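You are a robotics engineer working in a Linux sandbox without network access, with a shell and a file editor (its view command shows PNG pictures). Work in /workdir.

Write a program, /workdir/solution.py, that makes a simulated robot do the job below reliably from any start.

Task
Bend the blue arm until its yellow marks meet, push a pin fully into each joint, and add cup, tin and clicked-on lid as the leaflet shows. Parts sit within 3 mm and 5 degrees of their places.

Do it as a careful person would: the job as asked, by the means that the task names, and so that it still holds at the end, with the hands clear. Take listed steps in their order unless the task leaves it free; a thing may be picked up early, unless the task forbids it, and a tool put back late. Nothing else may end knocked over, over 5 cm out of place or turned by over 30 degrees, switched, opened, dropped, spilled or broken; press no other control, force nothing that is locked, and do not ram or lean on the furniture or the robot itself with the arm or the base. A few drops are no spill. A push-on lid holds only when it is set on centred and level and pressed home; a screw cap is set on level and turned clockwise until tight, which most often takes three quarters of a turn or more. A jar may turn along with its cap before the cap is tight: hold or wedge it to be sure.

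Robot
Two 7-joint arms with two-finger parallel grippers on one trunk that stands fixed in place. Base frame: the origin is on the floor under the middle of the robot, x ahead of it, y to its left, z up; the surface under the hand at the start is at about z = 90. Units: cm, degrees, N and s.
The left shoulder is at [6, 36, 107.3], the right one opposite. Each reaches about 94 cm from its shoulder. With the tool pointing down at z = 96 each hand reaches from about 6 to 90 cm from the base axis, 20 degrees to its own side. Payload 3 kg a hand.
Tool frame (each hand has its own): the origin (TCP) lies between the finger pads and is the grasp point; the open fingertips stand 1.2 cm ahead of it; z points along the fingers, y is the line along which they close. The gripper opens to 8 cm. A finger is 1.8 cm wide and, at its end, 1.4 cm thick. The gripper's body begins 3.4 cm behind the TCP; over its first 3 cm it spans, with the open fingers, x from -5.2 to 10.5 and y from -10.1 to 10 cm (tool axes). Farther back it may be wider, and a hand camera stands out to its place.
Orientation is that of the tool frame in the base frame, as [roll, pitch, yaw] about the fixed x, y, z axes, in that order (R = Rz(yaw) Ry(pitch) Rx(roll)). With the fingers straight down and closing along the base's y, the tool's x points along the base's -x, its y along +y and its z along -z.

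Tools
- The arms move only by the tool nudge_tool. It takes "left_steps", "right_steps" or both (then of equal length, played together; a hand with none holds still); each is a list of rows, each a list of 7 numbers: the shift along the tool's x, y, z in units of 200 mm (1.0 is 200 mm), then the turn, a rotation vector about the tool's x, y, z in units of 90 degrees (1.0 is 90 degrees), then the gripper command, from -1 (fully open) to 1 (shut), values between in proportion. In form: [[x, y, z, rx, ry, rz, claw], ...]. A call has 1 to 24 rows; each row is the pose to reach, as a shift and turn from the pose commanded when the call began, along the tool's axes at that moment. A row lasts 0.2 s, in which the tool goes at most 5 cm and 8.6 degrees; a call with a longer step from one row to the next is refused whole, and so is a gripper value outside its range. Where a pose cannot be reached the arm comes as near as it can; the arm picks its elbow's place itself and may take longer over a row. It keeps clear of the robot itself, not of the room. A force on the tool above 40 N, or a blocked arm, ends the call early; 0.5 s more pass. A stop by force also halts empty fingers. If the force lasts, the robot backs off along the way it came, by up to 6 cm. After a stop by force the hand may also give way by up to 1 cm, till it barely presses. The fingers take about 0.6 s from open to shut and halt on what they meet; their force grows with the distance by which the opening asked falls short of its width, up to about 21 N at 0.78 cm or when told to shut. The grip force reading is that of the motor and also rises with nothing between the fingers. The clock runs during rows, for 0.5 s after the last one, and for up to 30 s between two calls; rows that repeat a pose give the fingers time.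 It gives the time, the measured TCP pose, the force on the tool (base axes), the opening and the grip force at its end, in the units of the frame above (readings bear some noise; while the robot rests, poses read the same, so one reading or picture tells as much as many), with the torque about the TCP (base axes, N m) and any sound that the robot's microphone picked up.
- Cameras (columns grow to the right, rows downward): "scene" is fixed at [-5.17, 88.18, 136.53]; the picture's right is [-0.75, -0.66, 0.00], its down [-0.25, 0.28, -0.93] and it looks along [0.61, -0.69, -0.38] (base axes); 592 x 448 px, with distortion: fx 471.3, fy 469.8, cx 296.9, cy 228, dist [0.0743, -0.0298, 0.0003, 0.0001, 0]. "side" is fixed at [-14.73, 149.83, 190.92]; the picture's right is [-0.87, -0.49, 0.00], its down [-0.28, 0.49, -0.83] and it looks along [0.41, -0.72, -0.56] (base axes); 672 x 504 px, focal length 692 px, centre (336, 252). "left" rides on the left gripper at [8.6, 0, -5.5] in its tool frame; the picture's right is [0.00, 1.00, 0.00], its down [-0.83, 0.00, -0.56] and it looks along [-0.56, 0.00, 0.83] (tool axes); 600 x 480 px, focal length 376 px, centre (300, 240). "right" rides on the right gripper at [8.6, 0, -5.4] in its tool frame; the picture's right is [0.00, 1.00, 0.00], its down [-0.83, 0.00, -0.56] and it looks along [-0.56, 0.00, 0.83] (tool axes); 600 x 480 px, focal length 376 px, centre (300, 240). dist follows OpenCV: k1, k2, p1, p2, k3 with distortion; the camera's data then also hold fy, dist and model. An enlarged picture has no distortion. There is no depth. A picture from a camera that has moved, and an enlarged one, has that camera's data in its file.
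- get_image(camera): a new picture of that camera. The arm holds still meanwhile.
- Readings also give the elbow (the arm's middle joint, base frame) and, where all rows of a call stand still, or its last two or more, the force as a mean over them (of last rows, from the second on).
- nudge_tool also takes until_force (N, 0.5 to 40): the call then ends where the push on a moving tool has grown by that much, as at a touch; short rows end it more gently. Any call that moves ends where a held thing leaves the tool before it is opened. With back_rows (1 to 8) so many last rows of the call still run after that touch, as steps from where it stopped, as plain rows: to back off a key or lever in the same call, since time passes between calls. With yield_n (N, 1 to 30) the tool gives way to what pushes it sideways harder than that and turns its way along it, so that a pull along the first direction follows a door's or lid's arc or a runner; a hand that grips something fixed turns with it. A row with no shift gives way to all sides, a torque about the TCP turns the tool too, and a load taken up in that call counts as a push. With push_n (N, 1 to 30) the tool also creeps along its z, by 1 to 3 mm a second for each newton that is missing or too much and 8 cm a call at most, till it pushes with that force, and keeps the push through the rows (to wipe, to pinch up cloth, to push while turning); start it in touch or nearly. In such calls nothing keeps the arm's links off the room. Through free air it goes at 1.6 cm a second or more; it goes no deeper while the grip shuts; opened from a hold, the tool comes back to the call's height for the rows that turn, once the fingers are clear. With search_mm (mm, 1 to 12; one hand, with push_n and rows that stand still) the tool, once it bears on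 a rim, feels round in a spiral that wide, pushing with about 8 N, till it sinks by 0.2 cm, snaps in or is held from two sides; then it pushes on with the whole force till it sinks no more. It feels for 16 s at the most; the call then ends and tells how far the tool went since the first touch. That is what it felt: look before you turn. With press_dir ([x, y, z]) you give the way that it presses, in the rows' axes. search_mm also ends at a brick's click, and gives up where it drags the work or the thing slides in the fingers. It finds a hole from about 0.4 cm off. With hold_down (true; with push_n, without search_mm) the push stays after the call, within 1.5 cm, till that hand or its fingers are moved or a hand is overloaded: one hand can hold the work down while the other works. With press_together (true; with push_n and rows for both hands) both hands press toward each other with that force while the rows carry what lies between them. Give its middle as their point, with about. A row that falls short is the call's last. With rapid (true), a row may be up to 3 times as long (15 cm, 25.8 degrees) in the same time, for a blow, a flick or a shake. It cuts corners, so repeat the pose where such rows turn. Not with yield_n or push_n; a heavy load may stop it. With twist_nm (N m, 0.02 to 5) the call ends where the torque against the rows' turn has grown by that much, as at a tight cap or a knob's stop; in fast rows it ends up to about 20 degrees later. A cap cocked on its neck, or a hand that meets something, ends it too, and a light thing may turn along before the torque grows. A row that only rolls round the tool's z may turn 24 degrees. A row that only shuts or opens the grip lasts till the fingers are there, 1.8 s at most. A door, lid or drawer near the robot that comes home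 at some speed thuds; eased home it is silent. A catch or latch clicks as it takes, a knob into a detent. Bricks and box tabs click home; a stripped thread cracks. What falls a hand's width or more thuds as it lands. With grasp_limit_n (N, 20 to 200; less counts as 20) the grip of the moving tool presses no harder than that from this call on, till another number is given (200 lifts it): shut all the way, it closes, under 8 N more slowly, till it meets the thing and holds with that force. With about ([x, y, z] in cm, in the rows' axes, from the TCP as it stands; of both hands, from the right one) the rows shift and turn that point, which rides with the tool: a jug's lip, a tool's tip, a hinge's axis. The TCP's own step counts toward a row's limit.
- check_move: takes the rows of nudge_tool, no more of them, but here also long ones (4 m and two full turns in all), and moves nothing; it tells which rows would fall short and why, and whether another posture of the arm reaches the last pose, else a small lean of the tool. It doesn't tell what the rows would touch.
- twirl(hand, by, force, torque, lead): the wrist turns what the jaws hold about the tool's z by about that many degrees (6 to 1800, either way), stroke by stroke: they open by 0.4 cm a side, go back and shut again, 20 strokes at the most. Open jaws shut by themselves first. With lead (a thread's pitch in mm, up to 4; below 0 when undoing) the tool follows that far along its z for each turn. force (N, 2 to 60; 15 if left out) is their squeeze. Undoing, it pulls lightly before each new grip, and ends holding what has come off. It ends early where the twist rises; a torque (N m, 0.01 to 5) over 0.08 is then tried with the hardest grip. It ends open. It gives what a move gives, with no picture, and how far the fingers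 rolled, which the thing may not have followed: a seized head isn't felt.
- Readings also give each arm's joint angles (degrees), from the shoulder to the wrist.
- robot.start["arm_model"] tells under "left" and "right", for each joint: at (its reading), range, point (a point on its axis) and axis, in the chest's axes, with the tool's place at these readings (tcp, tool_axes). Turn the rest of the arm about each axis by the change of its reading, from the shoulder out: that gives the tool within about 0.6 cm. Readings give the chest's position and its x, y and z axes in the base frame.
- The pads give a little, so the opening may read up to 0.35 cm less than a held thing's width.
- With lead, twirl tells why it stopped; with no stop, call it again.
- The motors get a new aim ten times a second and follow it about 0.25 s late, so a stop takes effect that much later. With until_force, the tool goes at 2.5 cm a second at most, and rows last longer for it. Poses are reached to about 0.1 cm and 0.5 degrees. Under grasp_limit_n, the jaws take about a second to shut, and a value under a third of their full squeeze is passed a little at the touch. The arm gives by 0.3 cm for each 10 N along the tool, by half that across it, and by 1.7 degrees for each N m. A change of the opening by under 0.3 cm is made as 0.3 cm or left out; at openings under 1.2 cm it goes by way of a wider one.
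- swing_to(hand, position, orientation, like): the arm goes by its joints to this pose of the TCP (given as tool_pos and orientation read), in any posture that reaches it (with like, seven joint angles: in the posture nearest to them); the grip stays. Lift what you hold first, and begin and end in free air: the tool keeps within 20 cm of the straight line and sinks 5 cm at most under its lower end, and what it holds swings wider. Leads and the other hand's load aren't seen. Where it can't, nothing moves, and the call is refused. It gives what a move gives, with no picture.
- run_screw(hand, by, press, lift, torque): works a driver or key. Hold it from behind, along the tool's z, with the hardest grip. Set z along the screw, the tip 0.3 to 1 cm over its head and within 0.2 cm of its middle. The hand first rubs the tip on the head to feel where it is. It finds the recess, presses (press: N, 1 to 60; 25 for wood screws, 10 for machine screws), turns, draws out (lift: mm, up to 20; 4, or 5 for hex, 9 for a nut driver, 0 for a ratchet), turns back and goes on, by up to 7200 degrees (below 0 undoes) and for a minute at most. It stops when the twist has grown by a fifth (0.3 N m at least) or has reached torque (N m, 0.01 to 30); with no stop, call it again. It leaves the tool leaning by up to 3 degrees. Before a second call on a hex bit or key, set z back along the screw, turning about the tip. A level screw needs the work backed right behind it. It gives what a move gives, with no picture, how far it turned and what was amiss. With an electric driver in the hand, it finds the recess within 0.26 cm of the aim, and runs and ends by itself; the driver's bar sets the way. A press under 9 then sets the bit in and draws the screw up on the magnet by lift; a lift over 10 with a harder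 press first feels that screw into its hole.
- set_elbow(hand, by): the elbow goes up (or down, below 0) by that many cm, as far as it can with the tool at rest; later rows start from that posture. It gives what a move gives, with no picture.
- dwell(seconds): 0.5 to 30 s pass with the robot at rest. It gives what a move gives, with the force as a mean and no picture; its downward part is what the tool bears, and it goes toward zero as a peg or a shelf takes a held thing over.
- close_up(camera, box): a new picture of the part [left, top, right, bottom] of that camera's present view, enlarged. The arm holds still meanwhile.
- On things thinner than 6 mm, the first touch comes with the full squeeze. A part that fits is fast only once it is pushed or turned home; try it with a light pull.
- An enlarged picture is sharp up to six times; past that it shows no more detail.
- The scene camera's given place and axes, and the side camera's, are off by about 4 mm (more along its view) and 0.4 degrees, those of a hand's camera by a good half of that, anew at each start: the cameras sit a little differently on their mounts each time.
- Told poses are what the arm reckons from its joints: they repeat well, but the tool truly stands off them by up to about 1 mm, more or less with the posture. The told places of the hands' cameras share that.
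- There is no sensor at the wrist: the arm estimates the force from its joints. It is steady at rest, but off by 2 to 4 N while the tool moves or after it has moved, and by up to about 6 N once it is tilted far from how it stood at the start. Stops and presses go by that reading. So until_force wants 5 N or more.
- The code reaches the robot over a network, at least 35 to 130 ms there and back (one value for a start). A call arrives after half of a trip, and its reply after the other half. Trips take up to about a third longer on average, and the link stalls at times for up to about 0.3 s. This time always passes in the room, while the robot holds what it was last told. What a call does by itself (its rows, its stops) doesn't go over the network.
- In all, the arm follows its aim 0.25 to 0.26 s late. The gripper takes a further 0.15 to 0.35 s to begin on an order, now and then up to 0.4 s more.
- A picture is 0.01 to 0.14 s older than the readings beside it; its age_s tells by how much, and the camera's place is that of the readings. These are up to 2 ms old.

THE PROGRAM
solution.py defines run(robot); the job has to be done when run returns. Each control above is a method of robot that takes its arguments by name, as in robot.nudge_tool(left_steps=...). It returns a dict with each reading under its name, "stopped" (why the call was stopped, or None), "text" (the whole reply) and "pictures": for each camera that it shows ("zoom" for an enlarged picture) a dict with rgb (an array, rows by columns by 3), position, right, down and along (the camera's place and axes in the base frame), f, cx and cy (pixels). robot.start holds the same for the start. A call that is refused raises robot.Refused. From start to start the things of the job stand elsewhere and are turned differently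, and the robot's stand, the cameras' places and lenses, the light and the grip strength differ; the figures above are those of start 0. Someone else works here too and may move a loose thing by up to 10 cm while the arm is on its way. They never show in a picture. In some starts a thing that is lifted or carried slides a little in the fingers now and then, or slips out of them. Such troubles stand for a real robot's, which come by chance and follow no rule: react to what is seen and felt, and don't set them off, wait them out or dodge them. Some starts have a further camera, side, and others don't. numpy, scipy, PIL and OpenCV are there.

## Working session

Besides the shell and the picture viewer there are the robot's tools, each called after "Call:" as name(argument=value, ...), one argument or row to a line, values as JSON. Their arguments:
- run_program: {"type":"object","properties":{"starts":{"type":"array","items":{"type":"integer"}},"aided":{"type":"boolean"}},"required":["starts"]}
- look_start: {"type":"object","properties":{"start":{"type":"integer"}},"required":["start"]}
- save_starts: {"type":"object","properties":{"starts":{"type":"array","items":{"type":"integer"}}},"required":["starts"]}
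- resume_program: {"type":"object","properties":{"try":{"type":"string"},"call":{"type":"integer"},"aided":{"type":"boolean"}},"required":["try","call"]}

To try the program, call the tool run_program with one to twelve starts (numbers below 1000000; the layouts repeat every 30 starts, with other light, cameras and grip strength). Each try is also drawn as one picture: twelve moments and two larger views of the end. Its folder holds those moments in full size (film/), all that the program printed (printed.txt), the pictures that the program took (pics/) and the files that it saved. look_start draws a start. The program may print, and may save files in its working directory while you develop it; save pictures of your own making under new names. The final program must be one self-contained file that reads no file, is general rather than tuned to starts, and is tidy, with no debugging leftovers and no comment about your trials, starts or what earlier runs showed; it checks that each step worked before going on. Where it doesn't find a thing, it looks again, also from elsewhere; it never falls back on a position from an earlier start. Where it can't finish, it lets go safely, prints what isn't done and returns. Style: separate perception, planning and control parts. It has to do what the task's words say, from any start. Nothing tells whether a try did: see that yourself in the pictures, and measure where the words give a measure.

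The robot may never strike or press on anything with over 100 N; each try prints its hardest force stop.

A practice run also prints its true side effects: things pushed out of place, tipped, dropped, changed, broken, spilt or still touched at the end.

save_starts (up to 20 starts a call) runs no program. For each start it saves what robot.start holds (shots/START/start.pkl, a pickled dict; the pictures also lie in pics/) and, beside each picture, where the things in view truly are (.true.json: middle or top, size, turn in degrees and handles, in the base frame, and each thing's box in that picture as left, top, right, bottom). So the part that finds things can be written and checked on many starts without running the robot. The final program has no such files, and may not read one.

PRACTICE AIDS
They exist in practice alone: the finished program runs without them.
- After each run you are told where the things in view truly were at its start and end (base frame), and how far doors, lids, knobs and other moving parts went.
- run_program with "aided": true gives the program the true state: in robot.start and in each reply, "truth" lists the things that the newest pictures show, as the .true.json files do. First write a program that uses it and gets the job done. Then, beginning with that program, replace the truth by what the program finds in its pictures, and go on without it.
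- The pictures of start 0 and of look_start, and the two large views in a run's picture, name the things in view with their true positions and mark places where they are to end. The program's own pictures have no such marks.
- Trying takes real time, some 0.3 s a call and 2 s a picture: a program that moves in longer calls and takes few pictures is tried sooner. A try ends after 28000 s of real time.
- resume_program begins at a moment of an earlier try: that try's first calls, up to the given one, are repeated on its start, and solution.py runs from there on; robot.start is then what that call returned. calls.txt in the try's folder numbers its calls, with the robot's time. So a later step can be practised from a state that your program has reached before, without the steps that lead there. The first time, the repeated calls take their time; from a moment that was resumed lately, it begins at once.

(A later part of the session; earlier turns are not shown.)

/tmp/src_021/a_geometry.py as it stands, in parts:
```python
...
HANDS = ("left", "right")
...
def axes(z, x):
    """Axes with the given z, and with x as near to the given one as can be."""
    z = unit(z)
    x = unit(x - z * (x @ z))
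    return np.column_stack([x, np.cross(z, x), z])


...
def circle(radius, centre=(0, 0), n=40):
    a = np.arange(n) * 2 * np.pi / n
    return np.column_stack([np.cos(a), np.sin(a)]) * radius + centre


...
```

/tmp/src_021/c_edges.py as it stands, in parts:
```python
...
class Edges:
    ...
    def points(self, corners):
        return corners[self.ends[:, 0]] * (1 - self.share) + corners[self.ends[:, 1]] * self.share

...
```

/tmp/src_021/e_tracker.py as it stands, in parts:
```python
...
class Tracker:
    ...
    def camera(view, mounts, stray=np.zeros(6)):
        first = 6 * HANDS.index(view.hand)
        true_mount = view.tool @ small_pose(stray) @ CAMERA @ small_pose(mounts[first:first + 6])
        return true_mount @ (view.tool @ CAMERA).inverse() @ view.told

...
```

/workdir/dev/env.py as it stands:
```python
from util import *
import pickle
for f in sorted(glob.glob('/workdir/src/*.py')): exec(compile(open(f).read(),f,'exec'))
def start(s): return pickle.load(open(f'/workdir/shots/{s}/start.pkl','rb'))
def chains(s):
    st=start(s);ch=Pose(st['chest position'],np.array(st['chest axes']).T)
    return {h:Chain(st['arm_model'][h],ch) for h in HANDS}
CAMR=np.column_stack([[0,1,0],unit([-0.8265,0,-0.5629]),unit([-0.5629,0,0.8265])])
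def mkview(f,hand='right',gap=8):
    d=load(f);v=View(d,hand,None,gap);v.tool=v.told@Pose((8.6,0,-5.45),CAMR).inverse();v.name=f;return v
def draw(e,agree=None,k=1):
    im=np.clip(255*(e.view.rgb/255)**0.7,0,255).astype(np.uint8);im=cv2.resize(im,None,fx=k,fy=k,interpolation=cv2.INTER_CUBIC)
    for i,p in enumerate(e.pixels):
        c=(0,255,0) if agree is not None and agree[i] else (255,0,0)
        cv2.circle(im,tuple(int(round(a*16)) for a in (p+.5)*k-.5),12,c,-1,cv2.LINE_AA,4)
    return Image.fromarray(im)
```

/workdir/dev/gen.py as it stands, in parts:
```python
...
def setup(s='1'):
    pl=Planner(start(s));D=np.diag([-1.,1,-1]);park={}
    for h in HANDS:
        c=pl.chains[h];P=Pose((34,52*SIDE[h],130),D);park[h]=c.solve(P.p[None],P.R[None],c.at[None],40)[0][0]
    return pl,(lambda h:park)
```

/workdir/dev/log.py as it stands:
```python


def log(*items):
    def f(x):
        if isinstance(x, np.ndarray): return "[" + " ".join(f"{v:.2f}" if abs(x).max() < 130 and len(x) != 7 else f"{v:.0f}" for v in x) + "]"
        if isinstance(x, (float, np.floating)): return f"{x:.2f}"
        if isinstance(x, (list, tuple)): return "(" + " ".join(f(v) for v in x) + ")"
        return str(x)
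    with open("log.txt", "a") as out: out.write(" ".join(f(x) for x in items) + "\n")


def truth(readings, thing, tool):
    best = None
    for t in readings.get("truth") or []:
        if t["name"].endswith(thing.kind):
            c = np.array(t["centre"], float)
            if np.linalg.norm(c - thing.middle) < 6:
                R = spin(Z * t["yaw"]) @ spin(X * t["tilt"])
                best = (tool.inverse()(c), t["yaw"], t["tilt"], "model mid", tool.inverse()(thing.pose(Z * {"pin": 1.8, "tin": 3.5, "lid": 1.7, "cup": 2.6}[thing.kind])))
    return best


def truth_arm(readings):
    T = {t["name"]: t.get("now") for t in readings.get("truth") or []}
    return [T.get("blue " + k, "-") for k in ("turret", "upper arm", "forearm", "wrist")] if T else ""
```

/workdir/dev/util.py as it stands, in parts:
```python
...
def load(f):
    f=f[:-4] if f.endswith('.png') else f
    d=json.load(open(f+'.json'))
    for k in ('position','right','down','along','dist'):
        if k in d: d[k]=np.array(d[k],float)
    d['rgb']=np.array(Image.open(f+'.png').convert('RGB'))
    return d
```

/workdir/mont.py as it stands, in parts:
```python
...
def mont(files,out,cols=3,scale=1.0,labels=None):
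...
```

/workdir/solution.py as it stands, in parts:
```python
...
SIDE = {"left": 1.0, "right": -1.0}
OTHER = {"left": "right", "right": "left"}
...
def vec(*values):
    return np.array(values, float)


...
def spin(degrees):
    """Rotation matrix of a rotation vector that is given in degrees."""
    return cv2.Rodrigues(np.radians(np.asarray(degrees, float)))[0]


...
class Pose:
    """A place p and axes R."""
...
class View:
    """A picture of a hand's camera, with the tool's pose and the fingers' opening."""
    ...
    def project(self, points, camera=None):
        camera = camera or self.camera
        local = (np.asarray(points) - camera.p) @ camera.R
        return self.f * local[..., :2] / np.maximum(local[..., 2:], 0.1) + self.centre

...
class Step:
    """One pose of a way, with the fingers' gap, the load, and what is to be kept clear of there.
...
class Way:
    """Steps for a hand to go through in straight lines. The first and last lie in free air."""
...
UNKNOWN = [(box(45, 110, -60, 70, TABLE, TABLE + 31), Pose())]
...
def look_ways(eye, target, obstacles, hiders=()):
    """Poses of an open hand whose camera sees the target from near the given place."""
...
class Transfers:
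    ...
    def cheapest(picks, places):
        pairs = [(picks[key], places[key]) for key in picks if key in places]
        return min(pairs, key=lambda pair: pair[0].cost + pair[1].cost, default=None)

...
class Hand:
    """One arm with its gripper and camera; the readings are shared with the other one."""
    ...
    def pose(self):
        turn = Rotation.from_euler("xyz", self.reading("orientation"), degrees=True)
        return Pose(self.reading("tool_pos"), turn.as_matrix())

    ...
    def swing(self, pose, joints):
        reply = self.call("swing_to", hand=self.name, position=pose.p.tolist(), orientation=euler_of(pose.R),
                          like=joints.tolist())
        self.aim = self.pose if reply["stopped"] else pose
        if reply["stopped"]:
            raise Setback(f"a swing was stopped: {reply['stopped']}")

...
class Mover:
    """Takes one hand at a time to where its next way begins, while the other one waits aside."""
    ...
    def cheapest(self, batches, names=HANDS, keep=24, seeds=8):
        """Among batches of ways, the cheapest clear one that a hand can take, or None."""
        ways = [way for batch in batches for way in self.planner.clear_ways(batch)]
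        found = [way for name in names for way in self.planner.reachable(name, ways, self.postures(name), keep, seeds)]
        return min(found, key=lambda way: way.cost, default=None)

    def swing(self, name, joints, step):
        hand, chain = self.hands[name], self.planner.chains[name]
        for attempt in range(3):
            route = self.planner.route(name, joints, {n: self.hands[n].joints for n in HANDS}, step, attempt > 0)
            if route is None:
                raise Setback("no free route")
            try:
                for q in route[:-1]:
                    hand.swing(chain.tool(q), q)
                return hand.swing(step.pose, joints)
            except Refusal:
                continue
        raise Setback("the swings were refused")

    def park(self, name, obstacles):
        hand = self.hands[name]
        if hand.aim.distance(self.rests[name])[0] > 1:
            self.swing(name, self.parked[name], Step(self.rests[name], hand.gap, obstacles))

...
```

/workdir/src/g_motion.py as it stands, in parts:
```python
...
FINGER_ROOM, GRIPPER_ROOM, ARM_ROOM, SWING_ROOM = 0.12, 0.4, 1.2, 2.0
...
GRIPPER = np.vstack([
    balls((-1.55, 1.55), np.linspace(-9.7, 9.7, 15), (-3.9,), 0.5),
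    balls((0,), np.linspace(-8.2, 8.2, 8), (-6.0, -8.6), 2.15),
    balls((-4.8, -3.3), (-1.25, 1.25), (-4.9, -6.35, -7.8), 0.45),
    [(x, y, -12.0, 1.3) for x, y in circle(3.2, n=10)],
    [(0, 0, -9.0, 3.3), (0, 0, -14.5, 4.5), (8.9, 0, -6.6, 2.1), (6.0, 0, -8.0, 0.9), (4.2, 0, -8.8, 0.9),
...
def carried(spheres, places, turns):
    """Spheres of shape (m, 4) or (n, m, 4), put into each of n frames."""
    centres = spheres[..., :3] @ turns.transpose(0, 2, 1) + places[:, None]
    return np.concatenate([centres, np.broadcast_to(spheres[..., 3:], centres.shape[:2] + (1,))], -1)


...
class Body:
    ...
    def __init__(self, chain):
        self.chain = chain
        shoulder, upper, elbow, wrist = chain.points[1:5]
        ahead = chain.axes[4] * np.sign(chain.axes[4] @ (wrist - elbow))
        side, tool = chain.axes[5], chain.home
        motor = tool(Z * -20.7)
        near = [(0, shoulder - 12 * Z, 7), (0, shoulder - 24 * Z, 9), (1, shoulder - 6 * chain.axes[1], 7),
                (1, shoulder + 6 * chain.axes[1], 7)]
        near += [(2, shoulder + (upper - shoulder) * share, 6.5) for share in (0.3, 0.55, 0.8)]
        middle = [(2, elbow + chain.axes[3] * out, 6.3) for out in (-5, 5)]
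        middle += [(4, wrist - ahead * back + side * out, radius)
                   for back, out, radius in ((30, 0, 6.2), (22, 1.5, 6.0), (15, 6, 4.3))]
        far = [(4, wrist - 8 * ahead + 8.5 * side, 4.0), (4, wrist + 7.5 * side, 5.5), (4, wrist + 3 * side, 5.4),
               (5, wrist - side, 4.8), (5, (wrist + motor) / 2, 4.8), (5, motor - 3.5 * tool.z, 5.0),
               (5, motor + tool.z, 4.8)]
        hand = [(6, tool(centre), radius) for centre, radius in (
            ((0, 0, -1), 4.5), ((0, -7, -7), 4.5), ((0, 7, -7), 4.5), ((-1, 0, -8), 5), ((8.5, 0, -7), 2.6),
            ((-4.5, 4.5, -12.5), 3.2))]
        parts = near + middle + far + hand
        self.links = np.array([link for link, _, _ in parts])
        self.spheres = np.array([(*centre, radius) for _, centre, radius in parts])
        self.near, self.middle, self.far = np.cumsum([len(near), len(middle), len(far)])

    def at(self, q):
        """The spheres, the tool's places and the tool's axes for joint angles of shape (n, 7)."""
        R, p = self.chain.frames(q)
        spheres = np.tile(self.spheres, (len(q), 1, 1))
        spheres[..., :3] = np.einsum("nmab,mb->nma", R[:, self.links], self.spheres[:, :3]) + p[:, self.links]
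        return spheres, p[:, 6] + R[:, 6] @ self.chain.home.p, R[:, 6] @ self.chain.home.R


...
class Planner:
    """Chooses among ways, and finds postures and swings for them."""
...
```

```bash
cd /workdir && sed -n 90,112p runs/023_start6/log.txt | cut -c1-330; grep -n "" runs/023_start6/calls.txt | sed -n '1,3p'; wc -l runs/023_start6/calls.txt; python3 - <<'E'
import re
L=open('/workdir/runs/023_start6/calls.txt').read().splitlines()
for l in L:
    if 'stop' in l.lower() or 'force' in l.lower():
        pass
print(L[200][:200])
E
cat dev/s_search.py
```

```text
  from left [61.20 -0.46 124.80] [18 23 5 75 22 78 60] 0.88
  look True [63.53 -1.43 89.99 -0.06 0.72 -0.01 -0.15 -0.01] 7 6 9 9 - - 5 9 278 () (0.90 0.00 -0.10 -0.10)
shove pin [74.01 1.38 90.80] left [14 36 5 75 40 72 -191] 7.19 [4.67 -5.22 0.00] 8.00 [-0.17 -0.62 -0.77]
  look True [63.41 -1.42 90.04 -0.05 0.71 0.00 -0.16 -0.01] 9 9 9 9 - - - 6 317 () (0.90 0.00 -0.10 -0.10)
  shoved False [5.05 -5.67 0.02] [3.60 2.10 0.20]
  from left [66.47 -6.11 124.80] [13 49 30 37 0 90 73] 1.52
  look True [63.51 -1.45 89.93 -0.06 0.69 0.01 -0.17 -0.02] 9 - - - - - - 9 162 () (0.90 0.00 -0.10 -0.10)
  from left [67.46 -2.51 124.80] [8 47 30 42 2 89 70] 0.44
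  look True [63.51 -1.43 89.97 -0.06 0.68 0.02 -0.18 -0.03] 8 - - - - - - 9 222 () (0.90 0.00 -0.10 -0.10)
shove pin [80.04 -0.61 90.80] left [2 65 57 49 -49 64 86] 3.96 [-2.64 6.48 0.00] 0.00 [0.24 -0.24 -0.94]
  look False [63.51 -1.43 89.97 -0.06 0.68 0.02 -0.18 -0.03] - - - - - - - - 7 () (0.90 0.70 -0.10 -0.10)
SETBACK the hand met something at the pin
  from left [67.51 -2.47 124.80] [2 53 52 40 -16 91 75] 0.59
  look True [63.49 -1.40 89.99 -0.05 0.67 0.02 -0.18 -0.03] 8 - - - - - - 1 180 () (-0.90 4.00 0.30 -0.00)
shove pin [80.04 -0.59 90.80] left [11 60 33 44 -19 64 61] 4.05 [-2.59 6.50 0.00] 0.00 [0.17 -0.30 -0.94]
  look False [63.49 -1.40 89.99 -0.05 0.67 0.02 -0.18 -0.03] - - - - - - - - 6 () (-0.90 4.00 0.30 -0.00)
SETBACK the hand met something at the pin
  from left [67.40 -2.44 124.80] [6 48 37 42 -3 89 72] 0.57
  look True [63.47 -1.41 89.97 -0.05 0.67 0.02 -0.18 -0.03] 8 - - - - - - 0 178 () (-1.10 4.10 0.20 0.00)
shove pin [80.02 -0.59 90.80] left [10 61 37 44 -23 64 63] 4.01 [-2.58 6.51 0.00] 0.00 [0.17 -0.30 -0.94]
  look False [63.47 -1.41 89.97 -0.05 0.67 0.02 -0.18 -0.03] - - - - - - - - 7 () (-1.10 4.10 0.20 0.00)
SETBACK the hand met something at the pin
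  from left [67.36 -2.60 124.80] [5 48 40 42 -6 89 73] 0.57
1:1 1.5 s nudge_tool
2:2 2.7 s nudge_tool
3:3 5.8 s swing_to
305 runs/023_start6/calls.txt
201 459.5 s nudge_tool


def run(robot):
    r = dict(robot.start); hand = Hand(robot, "left", r); hand.opening = 0.0
    before = hand.aim
    for off in (vec(0, 0, 0), vec(0, 0.3, 0), vec(0, 0, 0.35), vec(0, -0.35, -0.2)):
        b = before.shifted(off); hand.go(b)
        stopped = hand.go(b.shifted(3.1 * X), pace=0.2, until_force=9.0)
        log("off", off, stopped, hand.pose.p - before.p, hand.force)
        if stopped:
            reply = hand.call("nudge_tool", left_steps=[[0, 0, 0, 0, 0, 0, 1.0]] * 2, push_n=10, search_mm=5, press_dir=[float(v) for v in X @ hand.aim.R])
            log(reply["stopped"], [l for l in reply["text"].splitlines() if not l.startswith(("left_", "right_", "chest", "truth"))], reply["t"])
            log("  after", hand.pose.p - before.p, hand.pose.distance(before)[1], hand.force, hand.gap, truth_arm(r))
            hand.aim = hand.pose
        hand.go(hand.aim.shifted(X * ((before.p - hand.aim.p) @ X)), pace=0.5)
        hand.picture()
        log("  out", hand.pose.p - before.p, [(hand.pose.inverse()(t["centre"]), t["yaw"], t["tilt"]) for t in r.get("truth", []) if t["name"].endswith("locking pin") and np.linalg.norm(t["centre"] - hand.pose.p) < 4], truth_arm(r))
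```

```bash
cd /workdir && sed -n 185,235p runs/023_start6/calls.txt | paste -sd';' ; ls runs/023_start6 runs/023_start6/pics | tail -20
```

```text
185 409.0 s nudge_tool;186 410.4 s nudge_tool;187 415.8 s nudge_tool;188 418.0 s nudge_tool;189 422.6 s nudge_tool;190 427.2 s swing_to;191 430.8 s swing_to;192 433.3 s swing_to;193 435.0 s swing_to;194 435.1 s get_image;195 439.0 s swing_to;196 439.1 s get_image;197 452.1 s swing_to;198 453.5 s swing_to;199 453.6 s get_image;200 455.8 s nudge_tool;201 459.5 s nudge_tool;202 460.9 s nudge_tool;203 464.4 s swing_to;204 466.1 s swing_to;205 467.9 s nudge_tool;206 468.0 s get_image;207 483.7 s swing_to;208 485.3 s swing_to;209 485.4 s get_image;210 487.6 s nudge_tool;211 492.0 s nudge_tool;212 493.2 s nudge_tool;213 495.5 s swing_to;214 496.6 s swing_to;215 498.4 s nudge_tool;216 498.5 s get_image;217 508.0 s swing_to;218 509.4 s swing_to;219 509.5 s get_image;220 511.8 s nudge_tool;221 516.6 s nudge_tool;222 517.6 s nudge_tool;223 520.7 s swing_to;224 521.9 s swing_to;225 524.7 s nudge_tool;226 524.8 s get_image;227 535.5 s swing_to;228 536.9 s swing_to;229 537.0 s get_image;230 539.8 s nudge_tool;231 544.4 s nudge_tool;232 545.7 s nudge_tool;233 549.1 s swing_to;234 550.5 s swing_to;235 552.5 s nudge_tool
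297_left.json
297_left.png
301_left.json
301_left.png
308_left.json
308_left.png
311_left.json
311_left.png
319_left.json
319_left.png
322_left.json
322_left.png
330_left.json
330_left.png
333_left.json
333_left.png
340_left.json
340_left.png
344_left.json
344_left.png
```

```bash
cd /workdir && cat > dev/s_see.py <<'E'


def run(robot):
    r = dict(robot.start); hand = Hand(robot, "left", r)
    log(hand.pose.p, hand.joints, hand.force)
    for cam in ("scene", "side", "right"):
        try:
            shot = robot.get_image(camera=cam)["pictures"][cam]
        except robot.Refused as e:
            log(cam, e); continue
        v = View(shot, cam, None, None)
        if cam != "right":
            px = v.project(vec(66, -5, 116))
            robot.close_up(camera=cam, box=[float(x) for x in (px[0] - 100, px[1] - 75, px[0] + 100, px[1] + 75)])
E
cat src/*.py dev/log.py dev/s_see.py > solution.py
```

```text
(no output)
```

Call:
resume_program(
  try="023_start6",
  call=221,
)

```text
start 6: the program ran to its end; ended at 517 s after 5 calls; force stops 0; side effects: arm upper is still touched; picture: runs/024_start6/film.png
truly, at the start (base frame, cm): red locking pin middle [44.0, 1.0, 90.8], turned -57.0 degrees; red locking pin middle [37.7, 16.7, 90.8], turned 137.0 degrees; red locking pin middle [73.6, -0.4, 90.8], turned 167.0 degrees; red locking pin middle [46.2, -10.3, 90.8], turned 42.0 degrees; small shaker tin middle [67.6, -49.0, 93.5], turned 66.0 degrees; small orange cup middle [50.4, -33.0, 92.6], turned -144.0 degrees; small shaker lid middle [71.6, -36.9, 91.7], turned -157.0 degrees; blue upper arm middle [65.6, -7.6, 105.8], turned to 30.0 degrees (shut -30.0, open 45.0); blue turret middle [64.0, -1.2, 96.9], turned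 to 30.0 degrees (shut -45.0, open 60.0); pin holder middle [60.0, 21.0, 92.0], turned -90.0 degrees; blue forearm middle [74.1, -17.6, 108.7], turned to -60.0 degrees (shut -90.0, open 15.0); blue wrist middle [75.9, -25.6, 105.1], turned to 45.0 degrees (shut -45.0, open 75.0); leaflet middle [90.1, 20.7, 103.3], turned -82.0 degrees
truly, at the end (base frame, cm): red locking pin middle [60.7, 3.2, 94.1], turned 46.0 degrees; red locking pin middle [62.0, -1.3, 102.4], turned -88.0 degrees; red locking pin middle [79.7, -2.4, 90.8], turned 168.0 degrees; red locking pin middle [61.3, -7.9, 117.8], turned 86.0 degrees; small shaker tin middle [67.6, -49.0, 93.5], turned 66.0 degrees; small orange cup middle [50.4, -33.0, 92.6], turned -144.0 degrees; small shaker lid middle [71.6, -36.9, 91.7], turned -157.0 degrees; blue turret middle [64.1, -1.5, 96.9], turned to -1.1 degrees (shut -45.0, open 60.0); blue upper arm middle [62.2, -4.9, 108.0], turned to 4.2 degrees (shut -30.0, open 45.0); blue forearm middle [64.4, -12.1, 110.3], turned to 0.3 degrees (shut -90.0, open 15.0); blue wrist middle [61.9, -17.0, 103.8], turned to 0.0 degrees (shut -45.0, open 75.0); leaflet middle [90.1, 20.7, 103.3], turned -82.0 degrees; pin holder middle [60.0, 21.0, 92.0], turned -90.0 degrees
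truly, parts that move: blue upper arm turns from -30 (shut) to 45 (open) degrees: 30 at the start, -0.2 to 30.2 on the way, 4.2 at the end; blue turret turns from -45 (shut) to 60 (open) degrees: 30 at the start, -1.2 to 30.4 on the way, -1.1 at the end; blue forearm turns from -90 (shut) to 15 (open) degrees: -60 at the start, -60 to 0.5 on the way, 0.3 at the end; blue wrist turns from -45 (shut) to 75 (open) degrees: 45 at the start, -0.3 to 45.1 on the way, 0 at the end
```

```bash
cd /workdir && cat runs/024_start6/log.txt; ls runs/024_start6/pics | tail; cat mont.py
```

```text
[81.96 -3.90 95.14] [13 69 35 39 -23 61 61] [-0.20 1.40 1.10]
261_scene.json
261_scene.png
262_zoom.json
262_zoom.png
263_side.json
263_side.png
264_zoom.json
264_zoom.png
265_right.json
265_right.png
import sys
from PIL import Image, ImageDraw
def mont(files,out,cols=3,scale=1.0,labels=None):
    ims=[Image.open(f).convert('RGB') if isinstance(f,str) else f for f in files]
    ims=[i.resize((int(i.width*scale),int(i.height*scale)),Image.LANCZOS) for i in ims]
    w=max(i.width for i in ims);h=max(i.height for i in ims)
    rows=(len(ims)+cols-1)//cols
    M=Image.new('RGB',(w*cols,h*rows))
    d=ImageDraw.Draw(M)
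    for k,i in enumerate(ims):
        M.paste(i,((k%cols)*w,(k//cols)*h))
        l=labels[k] if labels else (files[k][-32:] if isinstance(files[k],str) else str(k))
        d.text(((k%cols)*w+3,(k//cols)*h+3),l,fill=(255,255,0))
    M.save(out)
if __name__=='__main__':
    mont(sys.argv[4:],sys.argv[1],int(sys.argv[2]),float(sys.argv[3]))
```

```bash
cd /workdir && python3 mont.py /tmp/m.png 2 1.0 runs/024_start6/pics/262_zoom.png runs/024_start6/pics/264_zoom.png runs/024_start6/pics/265_right.png runs/024_start6/pics/261_scene.png
```

```text
(no output)
```

View /tmp/m.png

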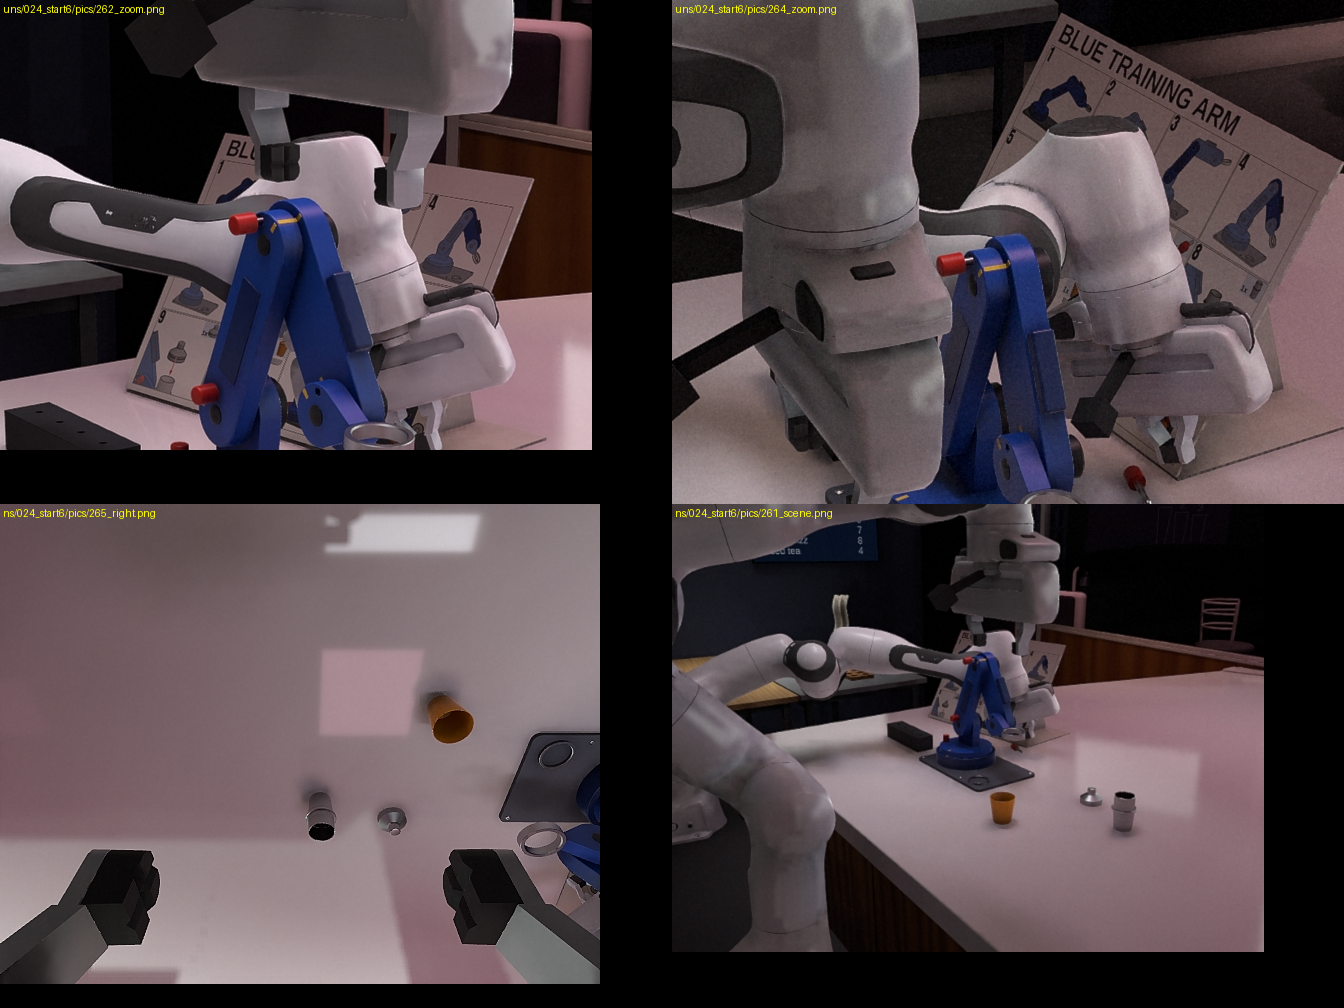

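```bash
cd /workdir/dev && cat util.py && cat > ov.py <<'E'
from gen import *
pl,post=setup('6')
q=np.array([[13,69,35,39,-23,61,61]],float)
b=pl.bodies['left'];sp,pp,RR=b.at(q);sp=sp[0]
print(pp, pl.chains['left'].axes.round(2), pl.chains['left'].points.round(1), pl.chains['left'].at)
print(pl.chains['right'].axes.round(2))
ims=[]
for f in ('262_zoom','264_zoom','261_scene','263_side'):
    d=load(f'/workdir/runs/024_start6/pics/{f}.png');v=View(d,'x',None,None)
    im=np.clip(255*(v.rgb/255)**0.7,0,255).astype(np.uint8).copy()
    for i,s in enumerate(sp):
        if i<b.near: continue
        p=v.project(s[:3]);dep=(s[:3]-v.camera.p)@v.camera.z
        cv2.circle(im,tuple(int(a) for a in p),int(s[3]*v.f/dep),(0,255,0) if i<b.middle else (255,255,0) if i<b.far else (0,255,255),1)
    ims.append(Image.fromarray(im))
from mont import mont
mont(ims,'/tmp/m.png',2)
E
python3 ov.py
```

```text
import json,numpy as np,cv2,glob,os,sys
from PIL import Image
sys.path.insert(0,'/workdir')
from mont import mont
def load(f):
    f=f[:-4] if f.endswith('.png') else f
    d=json.load(open(f+'.json'))
    for k in ('position','right','down','along','dist'):
        if k in d: d[k]=np.array(d[k],float)
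    d['rgb']=np.array(Image.open(f+'.png').convert('RGB'))
    return d
[[81.33267907 -4.55415203 94.35301344]] [[ 0.    0.   -1.  ]
 [ 0.39  0.92  0.  ]
 [-0.01  0.   -1.  ]
 [ 0.51  0.86 -0.  ]
 [-0.85  0.51  0.13]
 [ 0.51  0.86  0.  ]
 [-0.   -0.    1.  ]] [[  6.   36.  107.3]
 [  6.   36.  107.3]
 [  6.3  35.9 138.9]
 [ 13.4  31.7 138.8]
 [ 47.   11.7 142.1]
 [ 47.   11.7 142.1]
 [ 54.6   7.2 131.4]] [22.96  0.51  7.75 96.88 -0.1  82.6  30.72]
[[ 0.    0.    1.  ]
 [-0.06  1.    0.  ]
 [-0.64 -0.04  0.76]
 [-0.01  1.    0.04]
 [ 1.    0.01 -0.04]
 [-0.01  1.    0.  ]
 [-0.    0.   -1.  ]]
```

View /tmp/m.png

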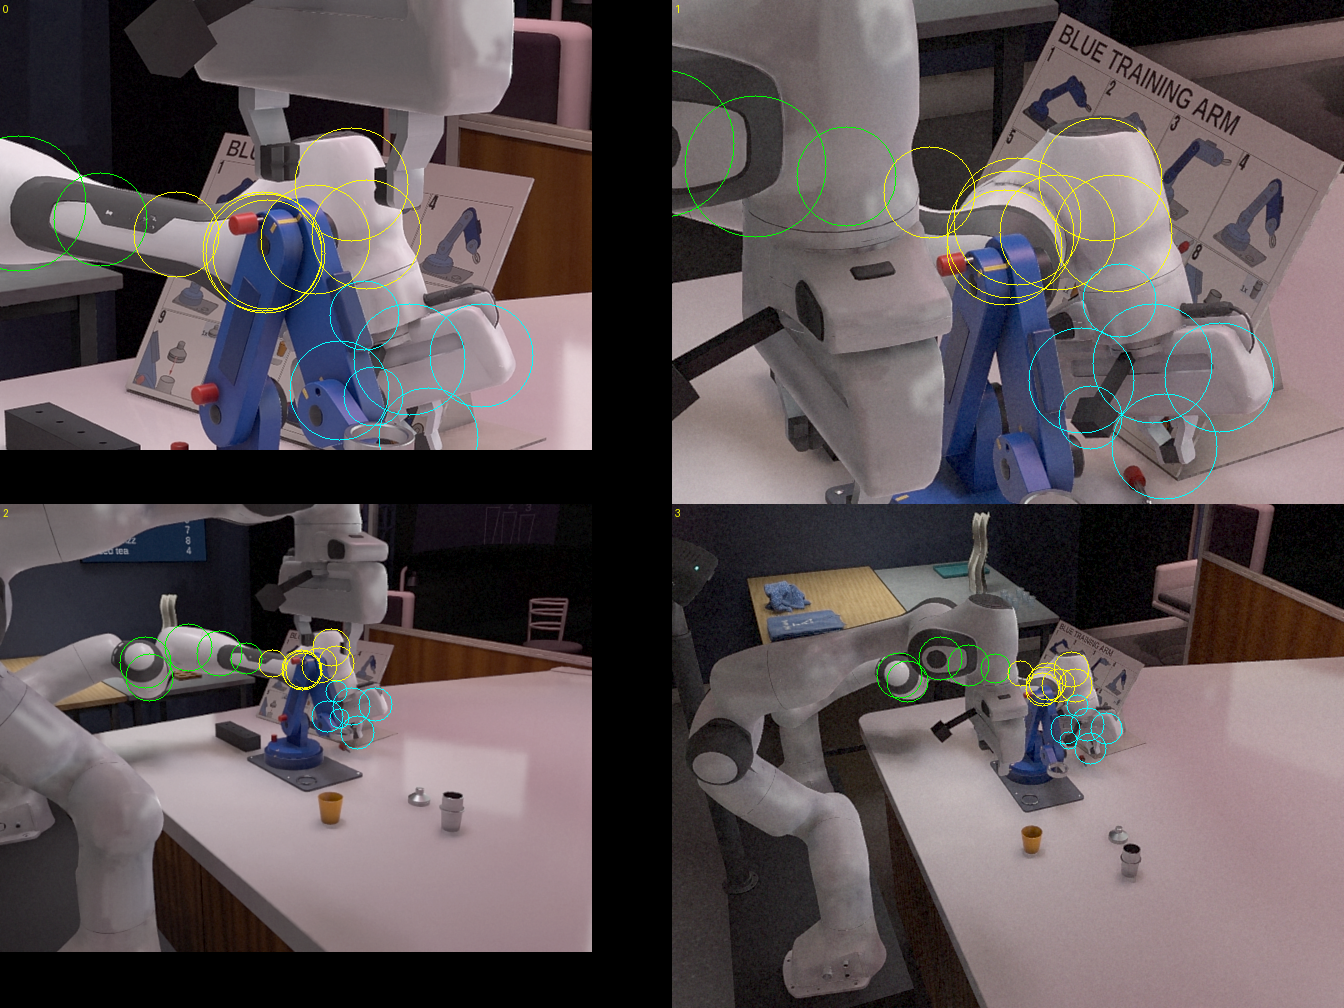

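```bash
cd /workdir/dev && cat > ov2.py <<'E'
from gen import *
from mont import mont
ims=[]
for s,cam in (('0','side'),('0','scene'),('6','side'),('1','side'),('2','side'),('3','side')):
    st=start(s);pl=Planner(st)
    if cam not in st['pictures']: continue
    v=View(st['pictures'][cam],'x',None,None);print(s,cam,v.camera.p)
    im=np.clip(255*(v.rgb/255)**0.7,0,255).astype(np.uint8).copy()
    for h in HANDS:
        b=pl.bodies[h];sp=b.at(np.array([st[h+'_joint angles']],float))[0][0]
        for i,x in enumerate(sp):
            if b.near+2<=i<b.far:
                p=v.project(x[:3]);dep=(x[:3]-v.camera.p)@v.camera.z
                cv2.circle(im,tuple(int(a) for a in p),int(x[3]*v.f/dep),(0,255,0) if h=='left' else (255,255,0),1)
    ims.append(Image.fromarray(im))
mont(ims[:4],'/tmp/m.png',2)
E
python3 ov2.py
```

```text
0 side [-14.73 149.83 190.92]
0 scene [ -5.17  88.18 136.53]
6 side [  -2.57 -151.79  192.54]
1 side [ 85.49 -79.62 208.37]
2 side [102.06 -66.85 163.89]
3 side [ 97.81  34.53 189.98]
```

View /tmp/m.png

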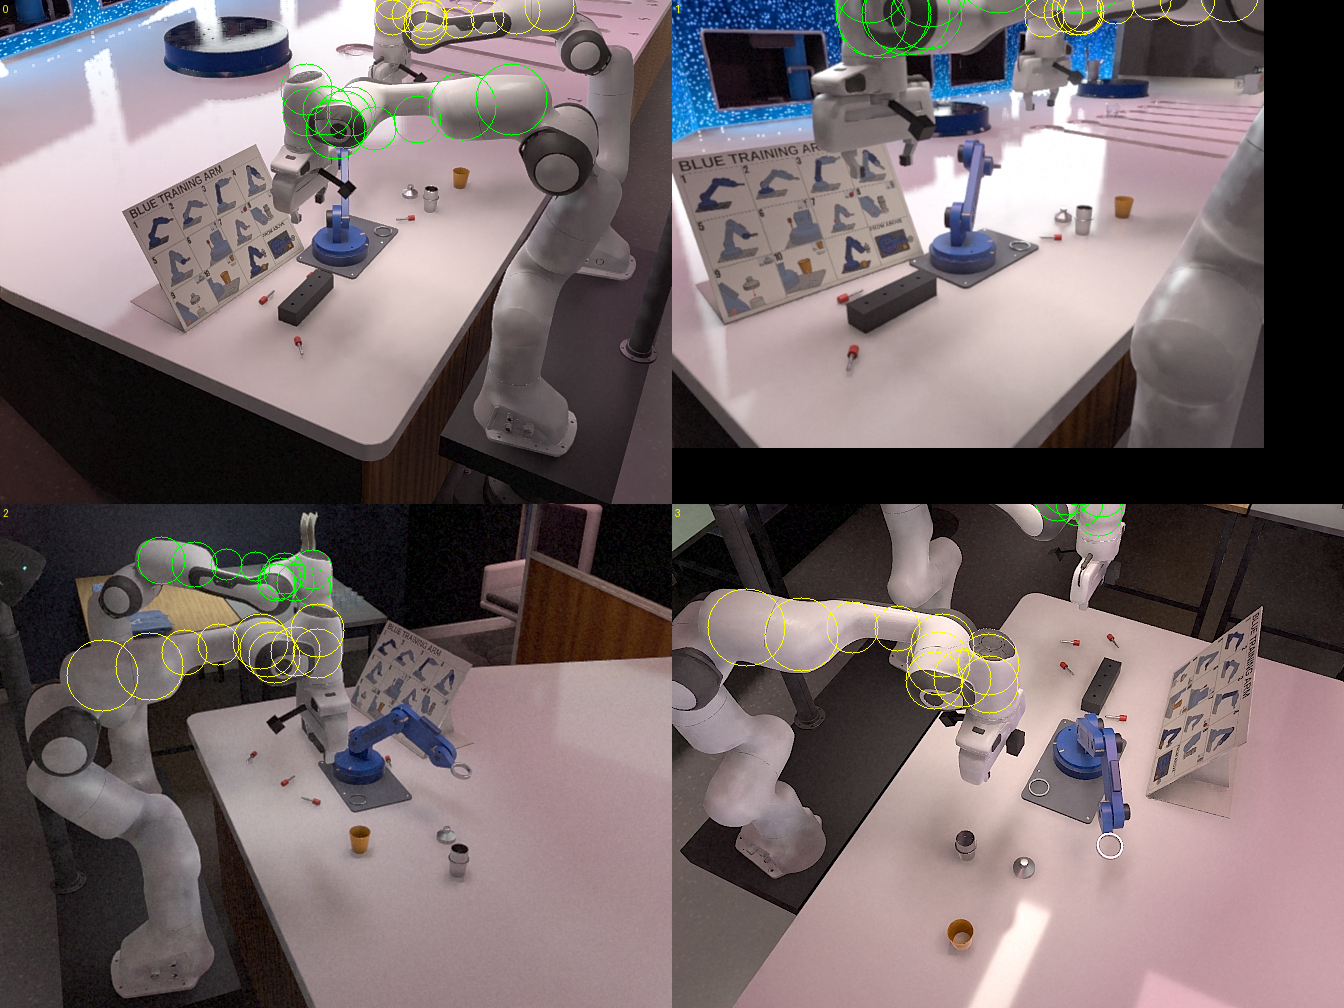

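```bash
cd /workdir && cat > dev/s_see.py <<'E'


def run(robot):
    mover = Mover(robot)
    import pickle
    out = []
    for name in HANDS:
        hand = mover.hands[name]
        chain = mover.planner.chains[name]
        mover.park(OTHER[name], UNKNOWN)
        for yaw in (0, 90, 180, -90):
            P = Pose((40, 0, 128), spin(Z * yaw) @ axes(-Z, -X))
            way = mover.cheapest([[Way([Step(P, 8.0, [])], 0)]], [name])
            if way is None: continue
            mover.swing(name, way.joints, Step(P, 8.0, UNKNOWN[:0]))
            for cam in ("scene", "side"):
                v = View(robot.start["pictures"][cam], cam, None, None)
                px = v.project(P.p + 12 * Z); h = 24 * v.f / np.linalg.norm(P.p - v.camera.p)
                box = np.array([px[0] - h * 4 / 3, px[1] - h, px[0] + h * 4 / 3, px[1] + h])
                if box[:2].min() < 0: continue
                shot = robot.close_up(camera=cam, box=[float(x) for x in box])["pictures"]["zoom"]
                out.append((name, yaw, cam, hand.pose.p, hand.pose.R, hand.joints, shot))
    pickle.dump(out, open("hands.pkl", "wb"))
E
cat src/*.py dev/log.py dev/s_see.py > solution.py; sed -n 1,6p runs/021_start1/calls.txt; python3 - <<'E'
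import pickle,glob
for s in range(12):
    st=pickle.load(open(f'/workdir/shots/{s}/start.pkl','rb'))
    print(s,{k:[round(x) for x in v['position']] for k,v in st['pictures'].items() if k in('scene','side')})
E
```

```text
1 1.3 s nudge_tool
2 3.0 s nudge_tool
3 4.9 s swing_to
4 7.2 s swing_to
5 7.3 s get_image
6 9.1 s swing_to
0 {'scene': [-5, 88, 137], 'side': [-15, 150, 191]}
1 {'scene': [-11, 70, 140], 'side': [85, -80, 208]}
2 {'scene': [-4, -82, 128], 'side': [102, -67, 164]}
3 {'scene': [4, 80, 149], 'side': [98, 35, 190]}
4 {'scene': [-1, 97, 144], 'side': [-19, 137, 217]}
5 {'scene': [-2, 67, 125], 'side': [71, -58, 184]}
6 {'scene': [-18, -119, 143], 'side': [-3, -152, 193]}
7 {'scene': [-15, -104, 148], 'side': [17, 66, 166]}
8 {'scene': [12, -74, 135], 'side': [-10, 74, 163]}
9 {'scene': [11, -71, 131], 'side': [9, 77, 174]}
10 {'scene': [4, 75, 132], 'side': [103, -101, 190]}
11 {'scene': [14, 84, 144], 'side': [22, -74, 214]}
```

Call:
run_program(
  starts=[3],
  aided=true,
)

```text
start 3: the program ran to its end; ended at 35 s after 11 calls; force stops 0; side effects: none; picture: runs/025_start3/film.png
truly, at the start (base frame, cm): red locking pin middle [73.7, 28.6, 90.8], turned -174.0 degrees; red locking pin middle [48.6, 18.3, 90.8], turned 79.0 degrees; red locking pin middle [44.2, 9.8, 90.8], turned 156.0 degrees; red locking pin middle [46.1, -17.1, 90.8], turned -25.0 degrees; small shaker tin middle [69.4, -26.6, 93.5], turned 73.0 degrees; small orange cup middle [56.7, -36.3, 92.6], turned 1.0 degrees; small shaker lid middle [48.2, -37.7, 91.7], turned 13.0 degrees; blue wrist middle [75.9, -20.6, 105.1], turned to 45.0 degrees (shut -45.0, open 75.0); blue forearm middle [74.1, -12.6, 108.7], turned to -60.0 degrees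 (shut -90.0, open 15.0); blue upper arm middle [65.6, -2.6, 105.8], turned to 30.0 degrees (shut -30.0, open 45.0); blue turret middle [64.0, 3.8, 96.9], turned to 30.0 degrees (shut -45.0, open 60.0); pin holder middle [60.0, 26.0, 92.0], turned -90.0 degrees; leaflet middle [91.4, 30.7, 103.3], turned -88.0 degrees
truly, at the end (base frame, cm): red locking pin middle [73.7, 28.6, 90.8], turned -174.0 degrees; red locking pin middle [48.6, 18.3, 90.8], turned 79.0 degrees; red locking pin middle [44.2, 9.8, 90.8], turned 156.0 degrees; red locking pin middle [46.1, -17.1, 90.8], turned -25.0 degrees; small shaker tin middle [69.4, -26.6, 93.5], turned 73.0 degrees; small orange cup middle [56.7, -36.3, 92.6], turned 1.0 degrees; small shaker lid middle [48.2, -37.7, 91.7], turned 13.0 degrees; blue upper arm middle [65.6, -2.6, 105.8], turned to 30.0 degrees (shut -30.0, open 45.0); blue turret middle [64.0, 3.8, 96.9], turned to 30.0 degrees (shut -45.0, open 60.0); blue forearm middle [74.1, -12.6, 108.7], turned to -60.0 degrees (shut -90.0, open 15.0)
truly, parts that move: blue wrist turns from -45 (shut) to 75 (open) degrees: 45 at the start, 45 to 45 on the way, 45 at the end; blue forearm turns from -90 (shut) to 15 (open) degrees: -60 at the start, -60 to -60 on the way, -60 at the end; blue upper arm turns from -30 (shut) to 45 (open) degrees: 30 at the start, 30 to 30 on the way, 30 at the end; blue turret turns from -45 (shut) to 60 (open) degrees: 30 at the start, 30 to 30 on the way, 30 at the end
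```

```bash
cd /workdir && cat > dev/s_see.py <<'E'


def run(robot):
    mover = Mover(robot)
    import pickle
    out = []
    for name in HANDS:
        hand = mover.hands[name]; other = OTHER[name]
        eye, target = vec(40, -30 * SIDE[name], 146), vec(40, 14 * SIDE[name], 138)
        mover.park(name, UNKNOWN)
        way = mover.cheapest([look_ways(eye, target, UNKNOWN)], [other], 60, 4)
        mover.swing(other, way.joints, way.steps[0])
        mover.parked[other], keep = mover.hands[other].joints, mover.parked[other]
        for yaw in (0, 90, 180, -90):
            P = Pose((40, 16 * SIDE[name], 128), spin(Z * yaw) @ axes(-Z, -X))
            way = mover.cheapest([[Way([Step(P, 8.0, [])], 0)]], [name])
            if way is None: continue
            mover.swing(name, way.joints, Step(P, 8.0, UNKNOWN))
            shot = robot.get_image(camera=other)["pictures"][other]
            out.append((name, yaw, hand.pose.p, hand.pose.R, hand.joints, shot))
        mover.parked[other] = keep
    pickle.dump(out, open("hands.pkl", "wb"))
E
cat src/*.py dev/log.py dev/s_see.py > solution.py
```

```text
(no output)
```

Call:
run_program(
  starts=[3],
  aided=true,
)

```text
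start 3: the program crashed; ended at 7 s after 7 calls; force stops 0; side effects: none; picture: runs/026_start3/film.png
truly, at the start (base frame, cm): red locking pin middle [73.7, 28.6, 90.8], turned -174.0 degrees; red locking pin middle [48.6, 18.3, 90.8], turned 79.0 degrees; red locking pin middle [44.2, 9.8, 90.8], turned 156.0 degrees; red locking pin middle [46.1, -17.1, 90.8], turned -25.0 degrees; small shaker tin middle [69.4, -26.6, 93.5], turned 73.0 degrees; small orange cup middle [56.7, -36.3, 92.6], turned 1.0 degrees; small shaker lid middle [48.2, -37.7, 91.7], turned 13.0 degrees; blue wrist middle [75.9, -20.6, 105.1], turned to 45.0 degrees (shut -45.0, open 75.0); blue forearm middle [74.1, -12.6, 108.7], turned to -60.0 degrees (shut -90.0, open 15.0); blue upper arm middle [65.6, -2.6, 105.8], turned to 30.0 degrees (shut -30.0, open 45.0); blue turret middle [64.0, 3.8, 96.9], turned to 30.0 degrees (shut -45.0, open 60.0); pin holder middle [60.0, 26.0, 92.0], turned -90.0 degrees; leaflet middle [91.4, 30.7, 103.3], turned -88.0 degrees
truly, at the end (base frame, cm): red locking pin middle [73.7, 28.6, 90.8], turned -174.0 degrees; red locking pin middle [48.6, 18.3, 90.8], turned 79.0 degrees; red locking pin middle [44.2, 9.8, 90.8], turned 156.0 degrees; red locking pin middle [46.1, -17.1, 90.8], turned -25.0 degrees; small shaker tin middle [69.4, -26.6, 93.5], turned 73.0 degrees; small orange cup middle [56.7, -36.3, 92.6], turned 1.0 degrees; small shaker lid middle [48.2, -37.7, 91.7], turned 13.0 degrees
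truly, parts that move: blue wrist turns from -45 (shut) to 75 (open) degrees: 45 at the start, 45 to 45 on the way, 45 at the end; blue forearm turns from -90 (shut) to 15 (open) degrees: -60 at the start, -60 to -60 on the way, -60 at the end; blue upper arm turns from -30 (shut) to 45 (open) degrees: 30 at the start, 30 to 30 on the way, 30 at the end; blue turret turns from -45 (shut) to 60 (open) degrees: 30 at the start, 30 to 30 on the way, 30 at the end
Traceback (most recent call last):
  File "solution.py", line 2455, in run
    mover.swing(other, way.joints, way.steps[0])
    ~~~~~~~~~~~^^^^^^^^^^^^^^^^^^^^^^^^^^^^^^^^^
  File "solution.py", line 2005, in swing
    raise Setback("the swings were refused")
<run_path>.Setback: the swings were refused
```

```bash
cd /workdir && python3 - <<'E'
p='src/g_motion.py';s=open(p).read()
s=s.replace('''        ahead = chain.axes[4] * np.sign(chain.axes[4] @ (wrist - elbow))
        side, tool = chain.axes[5], chain.home
''','''        mirror = np.sign(chain.axes[4] @ (wrist - elbow))
        ahead, side, tool = mirror * chain.axes[4], mirror * chain.axes[5], chain.home
''')
open(p,'w').write(s)
p='dev/s_see.py';s=open(p).read()
s=s.replace("vec(40, -30 * SIDE[name], 146), vec(40, 14 * SIDE[name], 138)","vec(38, -26 * SIDE[name], 140), vec(38, 24 * SIDE[name], 138)").replace("(40, 16 * SIDE[name], 128)","(38, 24 * SIDE[name], 126)")
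s=s.replace("        mover.swing(other, way.joints, way.steps[0])","        print(way.joints, way.steps[0].pose.p)\n        try: mover.swing(other, way.joints, way.steps[0])\n        except Setback as e: print(e)")
s=s.replace("            mover.swing(name, way.joints, Step(P, 8.0, UNKNOWN))","            try: mover.swing(name, way.joints, Step(P, 8.0, UNKNOWN))\n            except Setback as e: print(e)")
open(p,'w').write(s)
E
cat src/*.py dev/log.py dev/s_see.py | sed 's/            except Refusal:/            except Refusal as e:\n                print(e)/' > solution.py
```

```text
(no output)
```

Call:
run_program(
  starts=[3],
  aided=true,
)

```text
start 3: the program ran to its end; ended at 40 s after 24 calls; force stops 0; side effects: none; picture: runs/027_start3/film.png
truly, at the start (base frame, cm): red locking pin middle [73.7, 28.6, 90.8], turned -174.0 degrees; red locking pin middle [48.6, 18.3, 90.8], turned 79.0 degrees; red locking pin middle [44.2, 9.8, 90.8], turned 156.0 degrees; red locking pin middle [46.1, -17.1, 90.8], turned -25.0 degrees; small shaker tin middle [69.4, -26.6, 93.5], turned 73.0 degrees; small orange cup middle [56.7, -36.3, 92.6], turned 1.0 degrees; small shaker lid middle [48.2, -37.7, 91.7], turned 13.0 degrees; blue wrist middle [75.9, -20.6, 105.1], turned to 45.0 degrees (shut -45.0, open 75.0); blue forearm middle [74.1, -12.6, 108.7], turned to -60.0 degrees (shut -90.0, open 15.0); blue upper arm middle [65.6, -2.6, 105.8], turned to 30.0 degrees (shut -30.0, open 45.0); blue turret middle [64.0, 3.8, 96.9], turned to 30.0 degrees (shut -45.0, open 60.0); pin holder middle [60.0, 26.0, 92.0], turned -90.0 degrees; leaflet middle [91.4, 30.7, 103.3], turned -88.0 degrees
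truly, at the end (base frame, cm): red locking pin middle [73.7, 28.6, 90.8], turned -174.0 degrees; red locking pin middle [48.6, 18.3, 90.8], turned 79.0 degrees; red locking pin middle [44.2, 9.8, 90.8], turned 156.0 degrees; red locking pin middle [46.1, -17.1, 90.8], turned -25.0 degrees; small shaker tin middle [69.4, -26.6, 93.5], turned 73.0 degrees; small orange cup middle [56.7, -36.3, 92.6], turned 1.0 degrees; small shaker lid middle [48.2, -37.7, 91.7], turned 13.0 degrees; blue upper arm middle [65.6, -2.6, 105.8], turned to 30.0 degrees (shut -30.0, open 45.0); blue forearm middle [74.1, -12.6, 108.7], turned to -60.0 degrees (shut -90.0, open 15.0); blue wrist middle [75.9, -20.6, 105.1], turned to 45.0 degrees (shut -45.0, open 75.0)
truly, parts that move: blue wrist turns from -45 (shut) to 75 (open) degrees: 45 at the start, 45 to 45 on the way, 45 at the end; blue forearm turns from -90 (shut) to 15 (open) degrees: -60 at the start, -60 to -60 on the way, -60 at the end; blue upper arm turns from -30 (shut) to 45 (open) degrees: 30 at the start, 30 to 30 on the way, 30 at the end; blue turret turns from -45 (shut) to 60 (open) degrees: 30 at the start, 30 to 30 on the way, 30 at the end
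[  7.59753915 -12.28245305  -9.66815863 110.92970403  79.35579804
 124.97754977 -10.82829315] [ 42.03677417 -16.66043949 139.62641758]
[ 26.35632017 -37.90184225 -11.77080077 114.46238374  43.5683645
  85.60240678 -70.57554444] [ 38.          16.49909755 143.6599662 ]
```

```bash
cd /workdir/dev && cat > ov3.py <<'E'
from gen import *
from mont import mont
pl,post=setup('3')
ims=[]
for name,yaw,p,R,q,shot in pickle.load(open('/workdir/runs/027_start3/hands.pkl','rb')):
    v=View(shot,'x',None,None);b=pl.bodies[name]
    im=np.clip(255*(v.rgb/255)**0.7,0,255).astype(np.uint8).copy()
    def dr(S,c):
        for x in S:
            px=v.project(x[:3]);dep=(x[:3]-v.camera.p)@v.camera.z
            cv2.circle(im,tuple(int(a*16) for a in px),int(16*x[3]*v.f/dep),c,1,cv2.LINE_AA,4)
    if len(sys.argv)>1:
        dr(b.at(q[None])[0][0][b.near+2:b.far],(255,255,0))
        dr(carried(GRIPPER-(0,0,0,GRIPPER_ROOM),p[None],R[None])[0][-10:],(0,255,0))
    c=v.project(p+13*Z).astype(int)
    ims.append(Image.fromarray(im).crop((c[0]-160,c[1]-160,c[0]+160,c[1]+150)))
    print(name,yaw)
mont(ims,'/tmp/m.png',4,1.25)
E
python3 ov3.py 1
```

```text
left 0
left 90
left 180
left -90
right 0
right 90
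right 180
right -90
```

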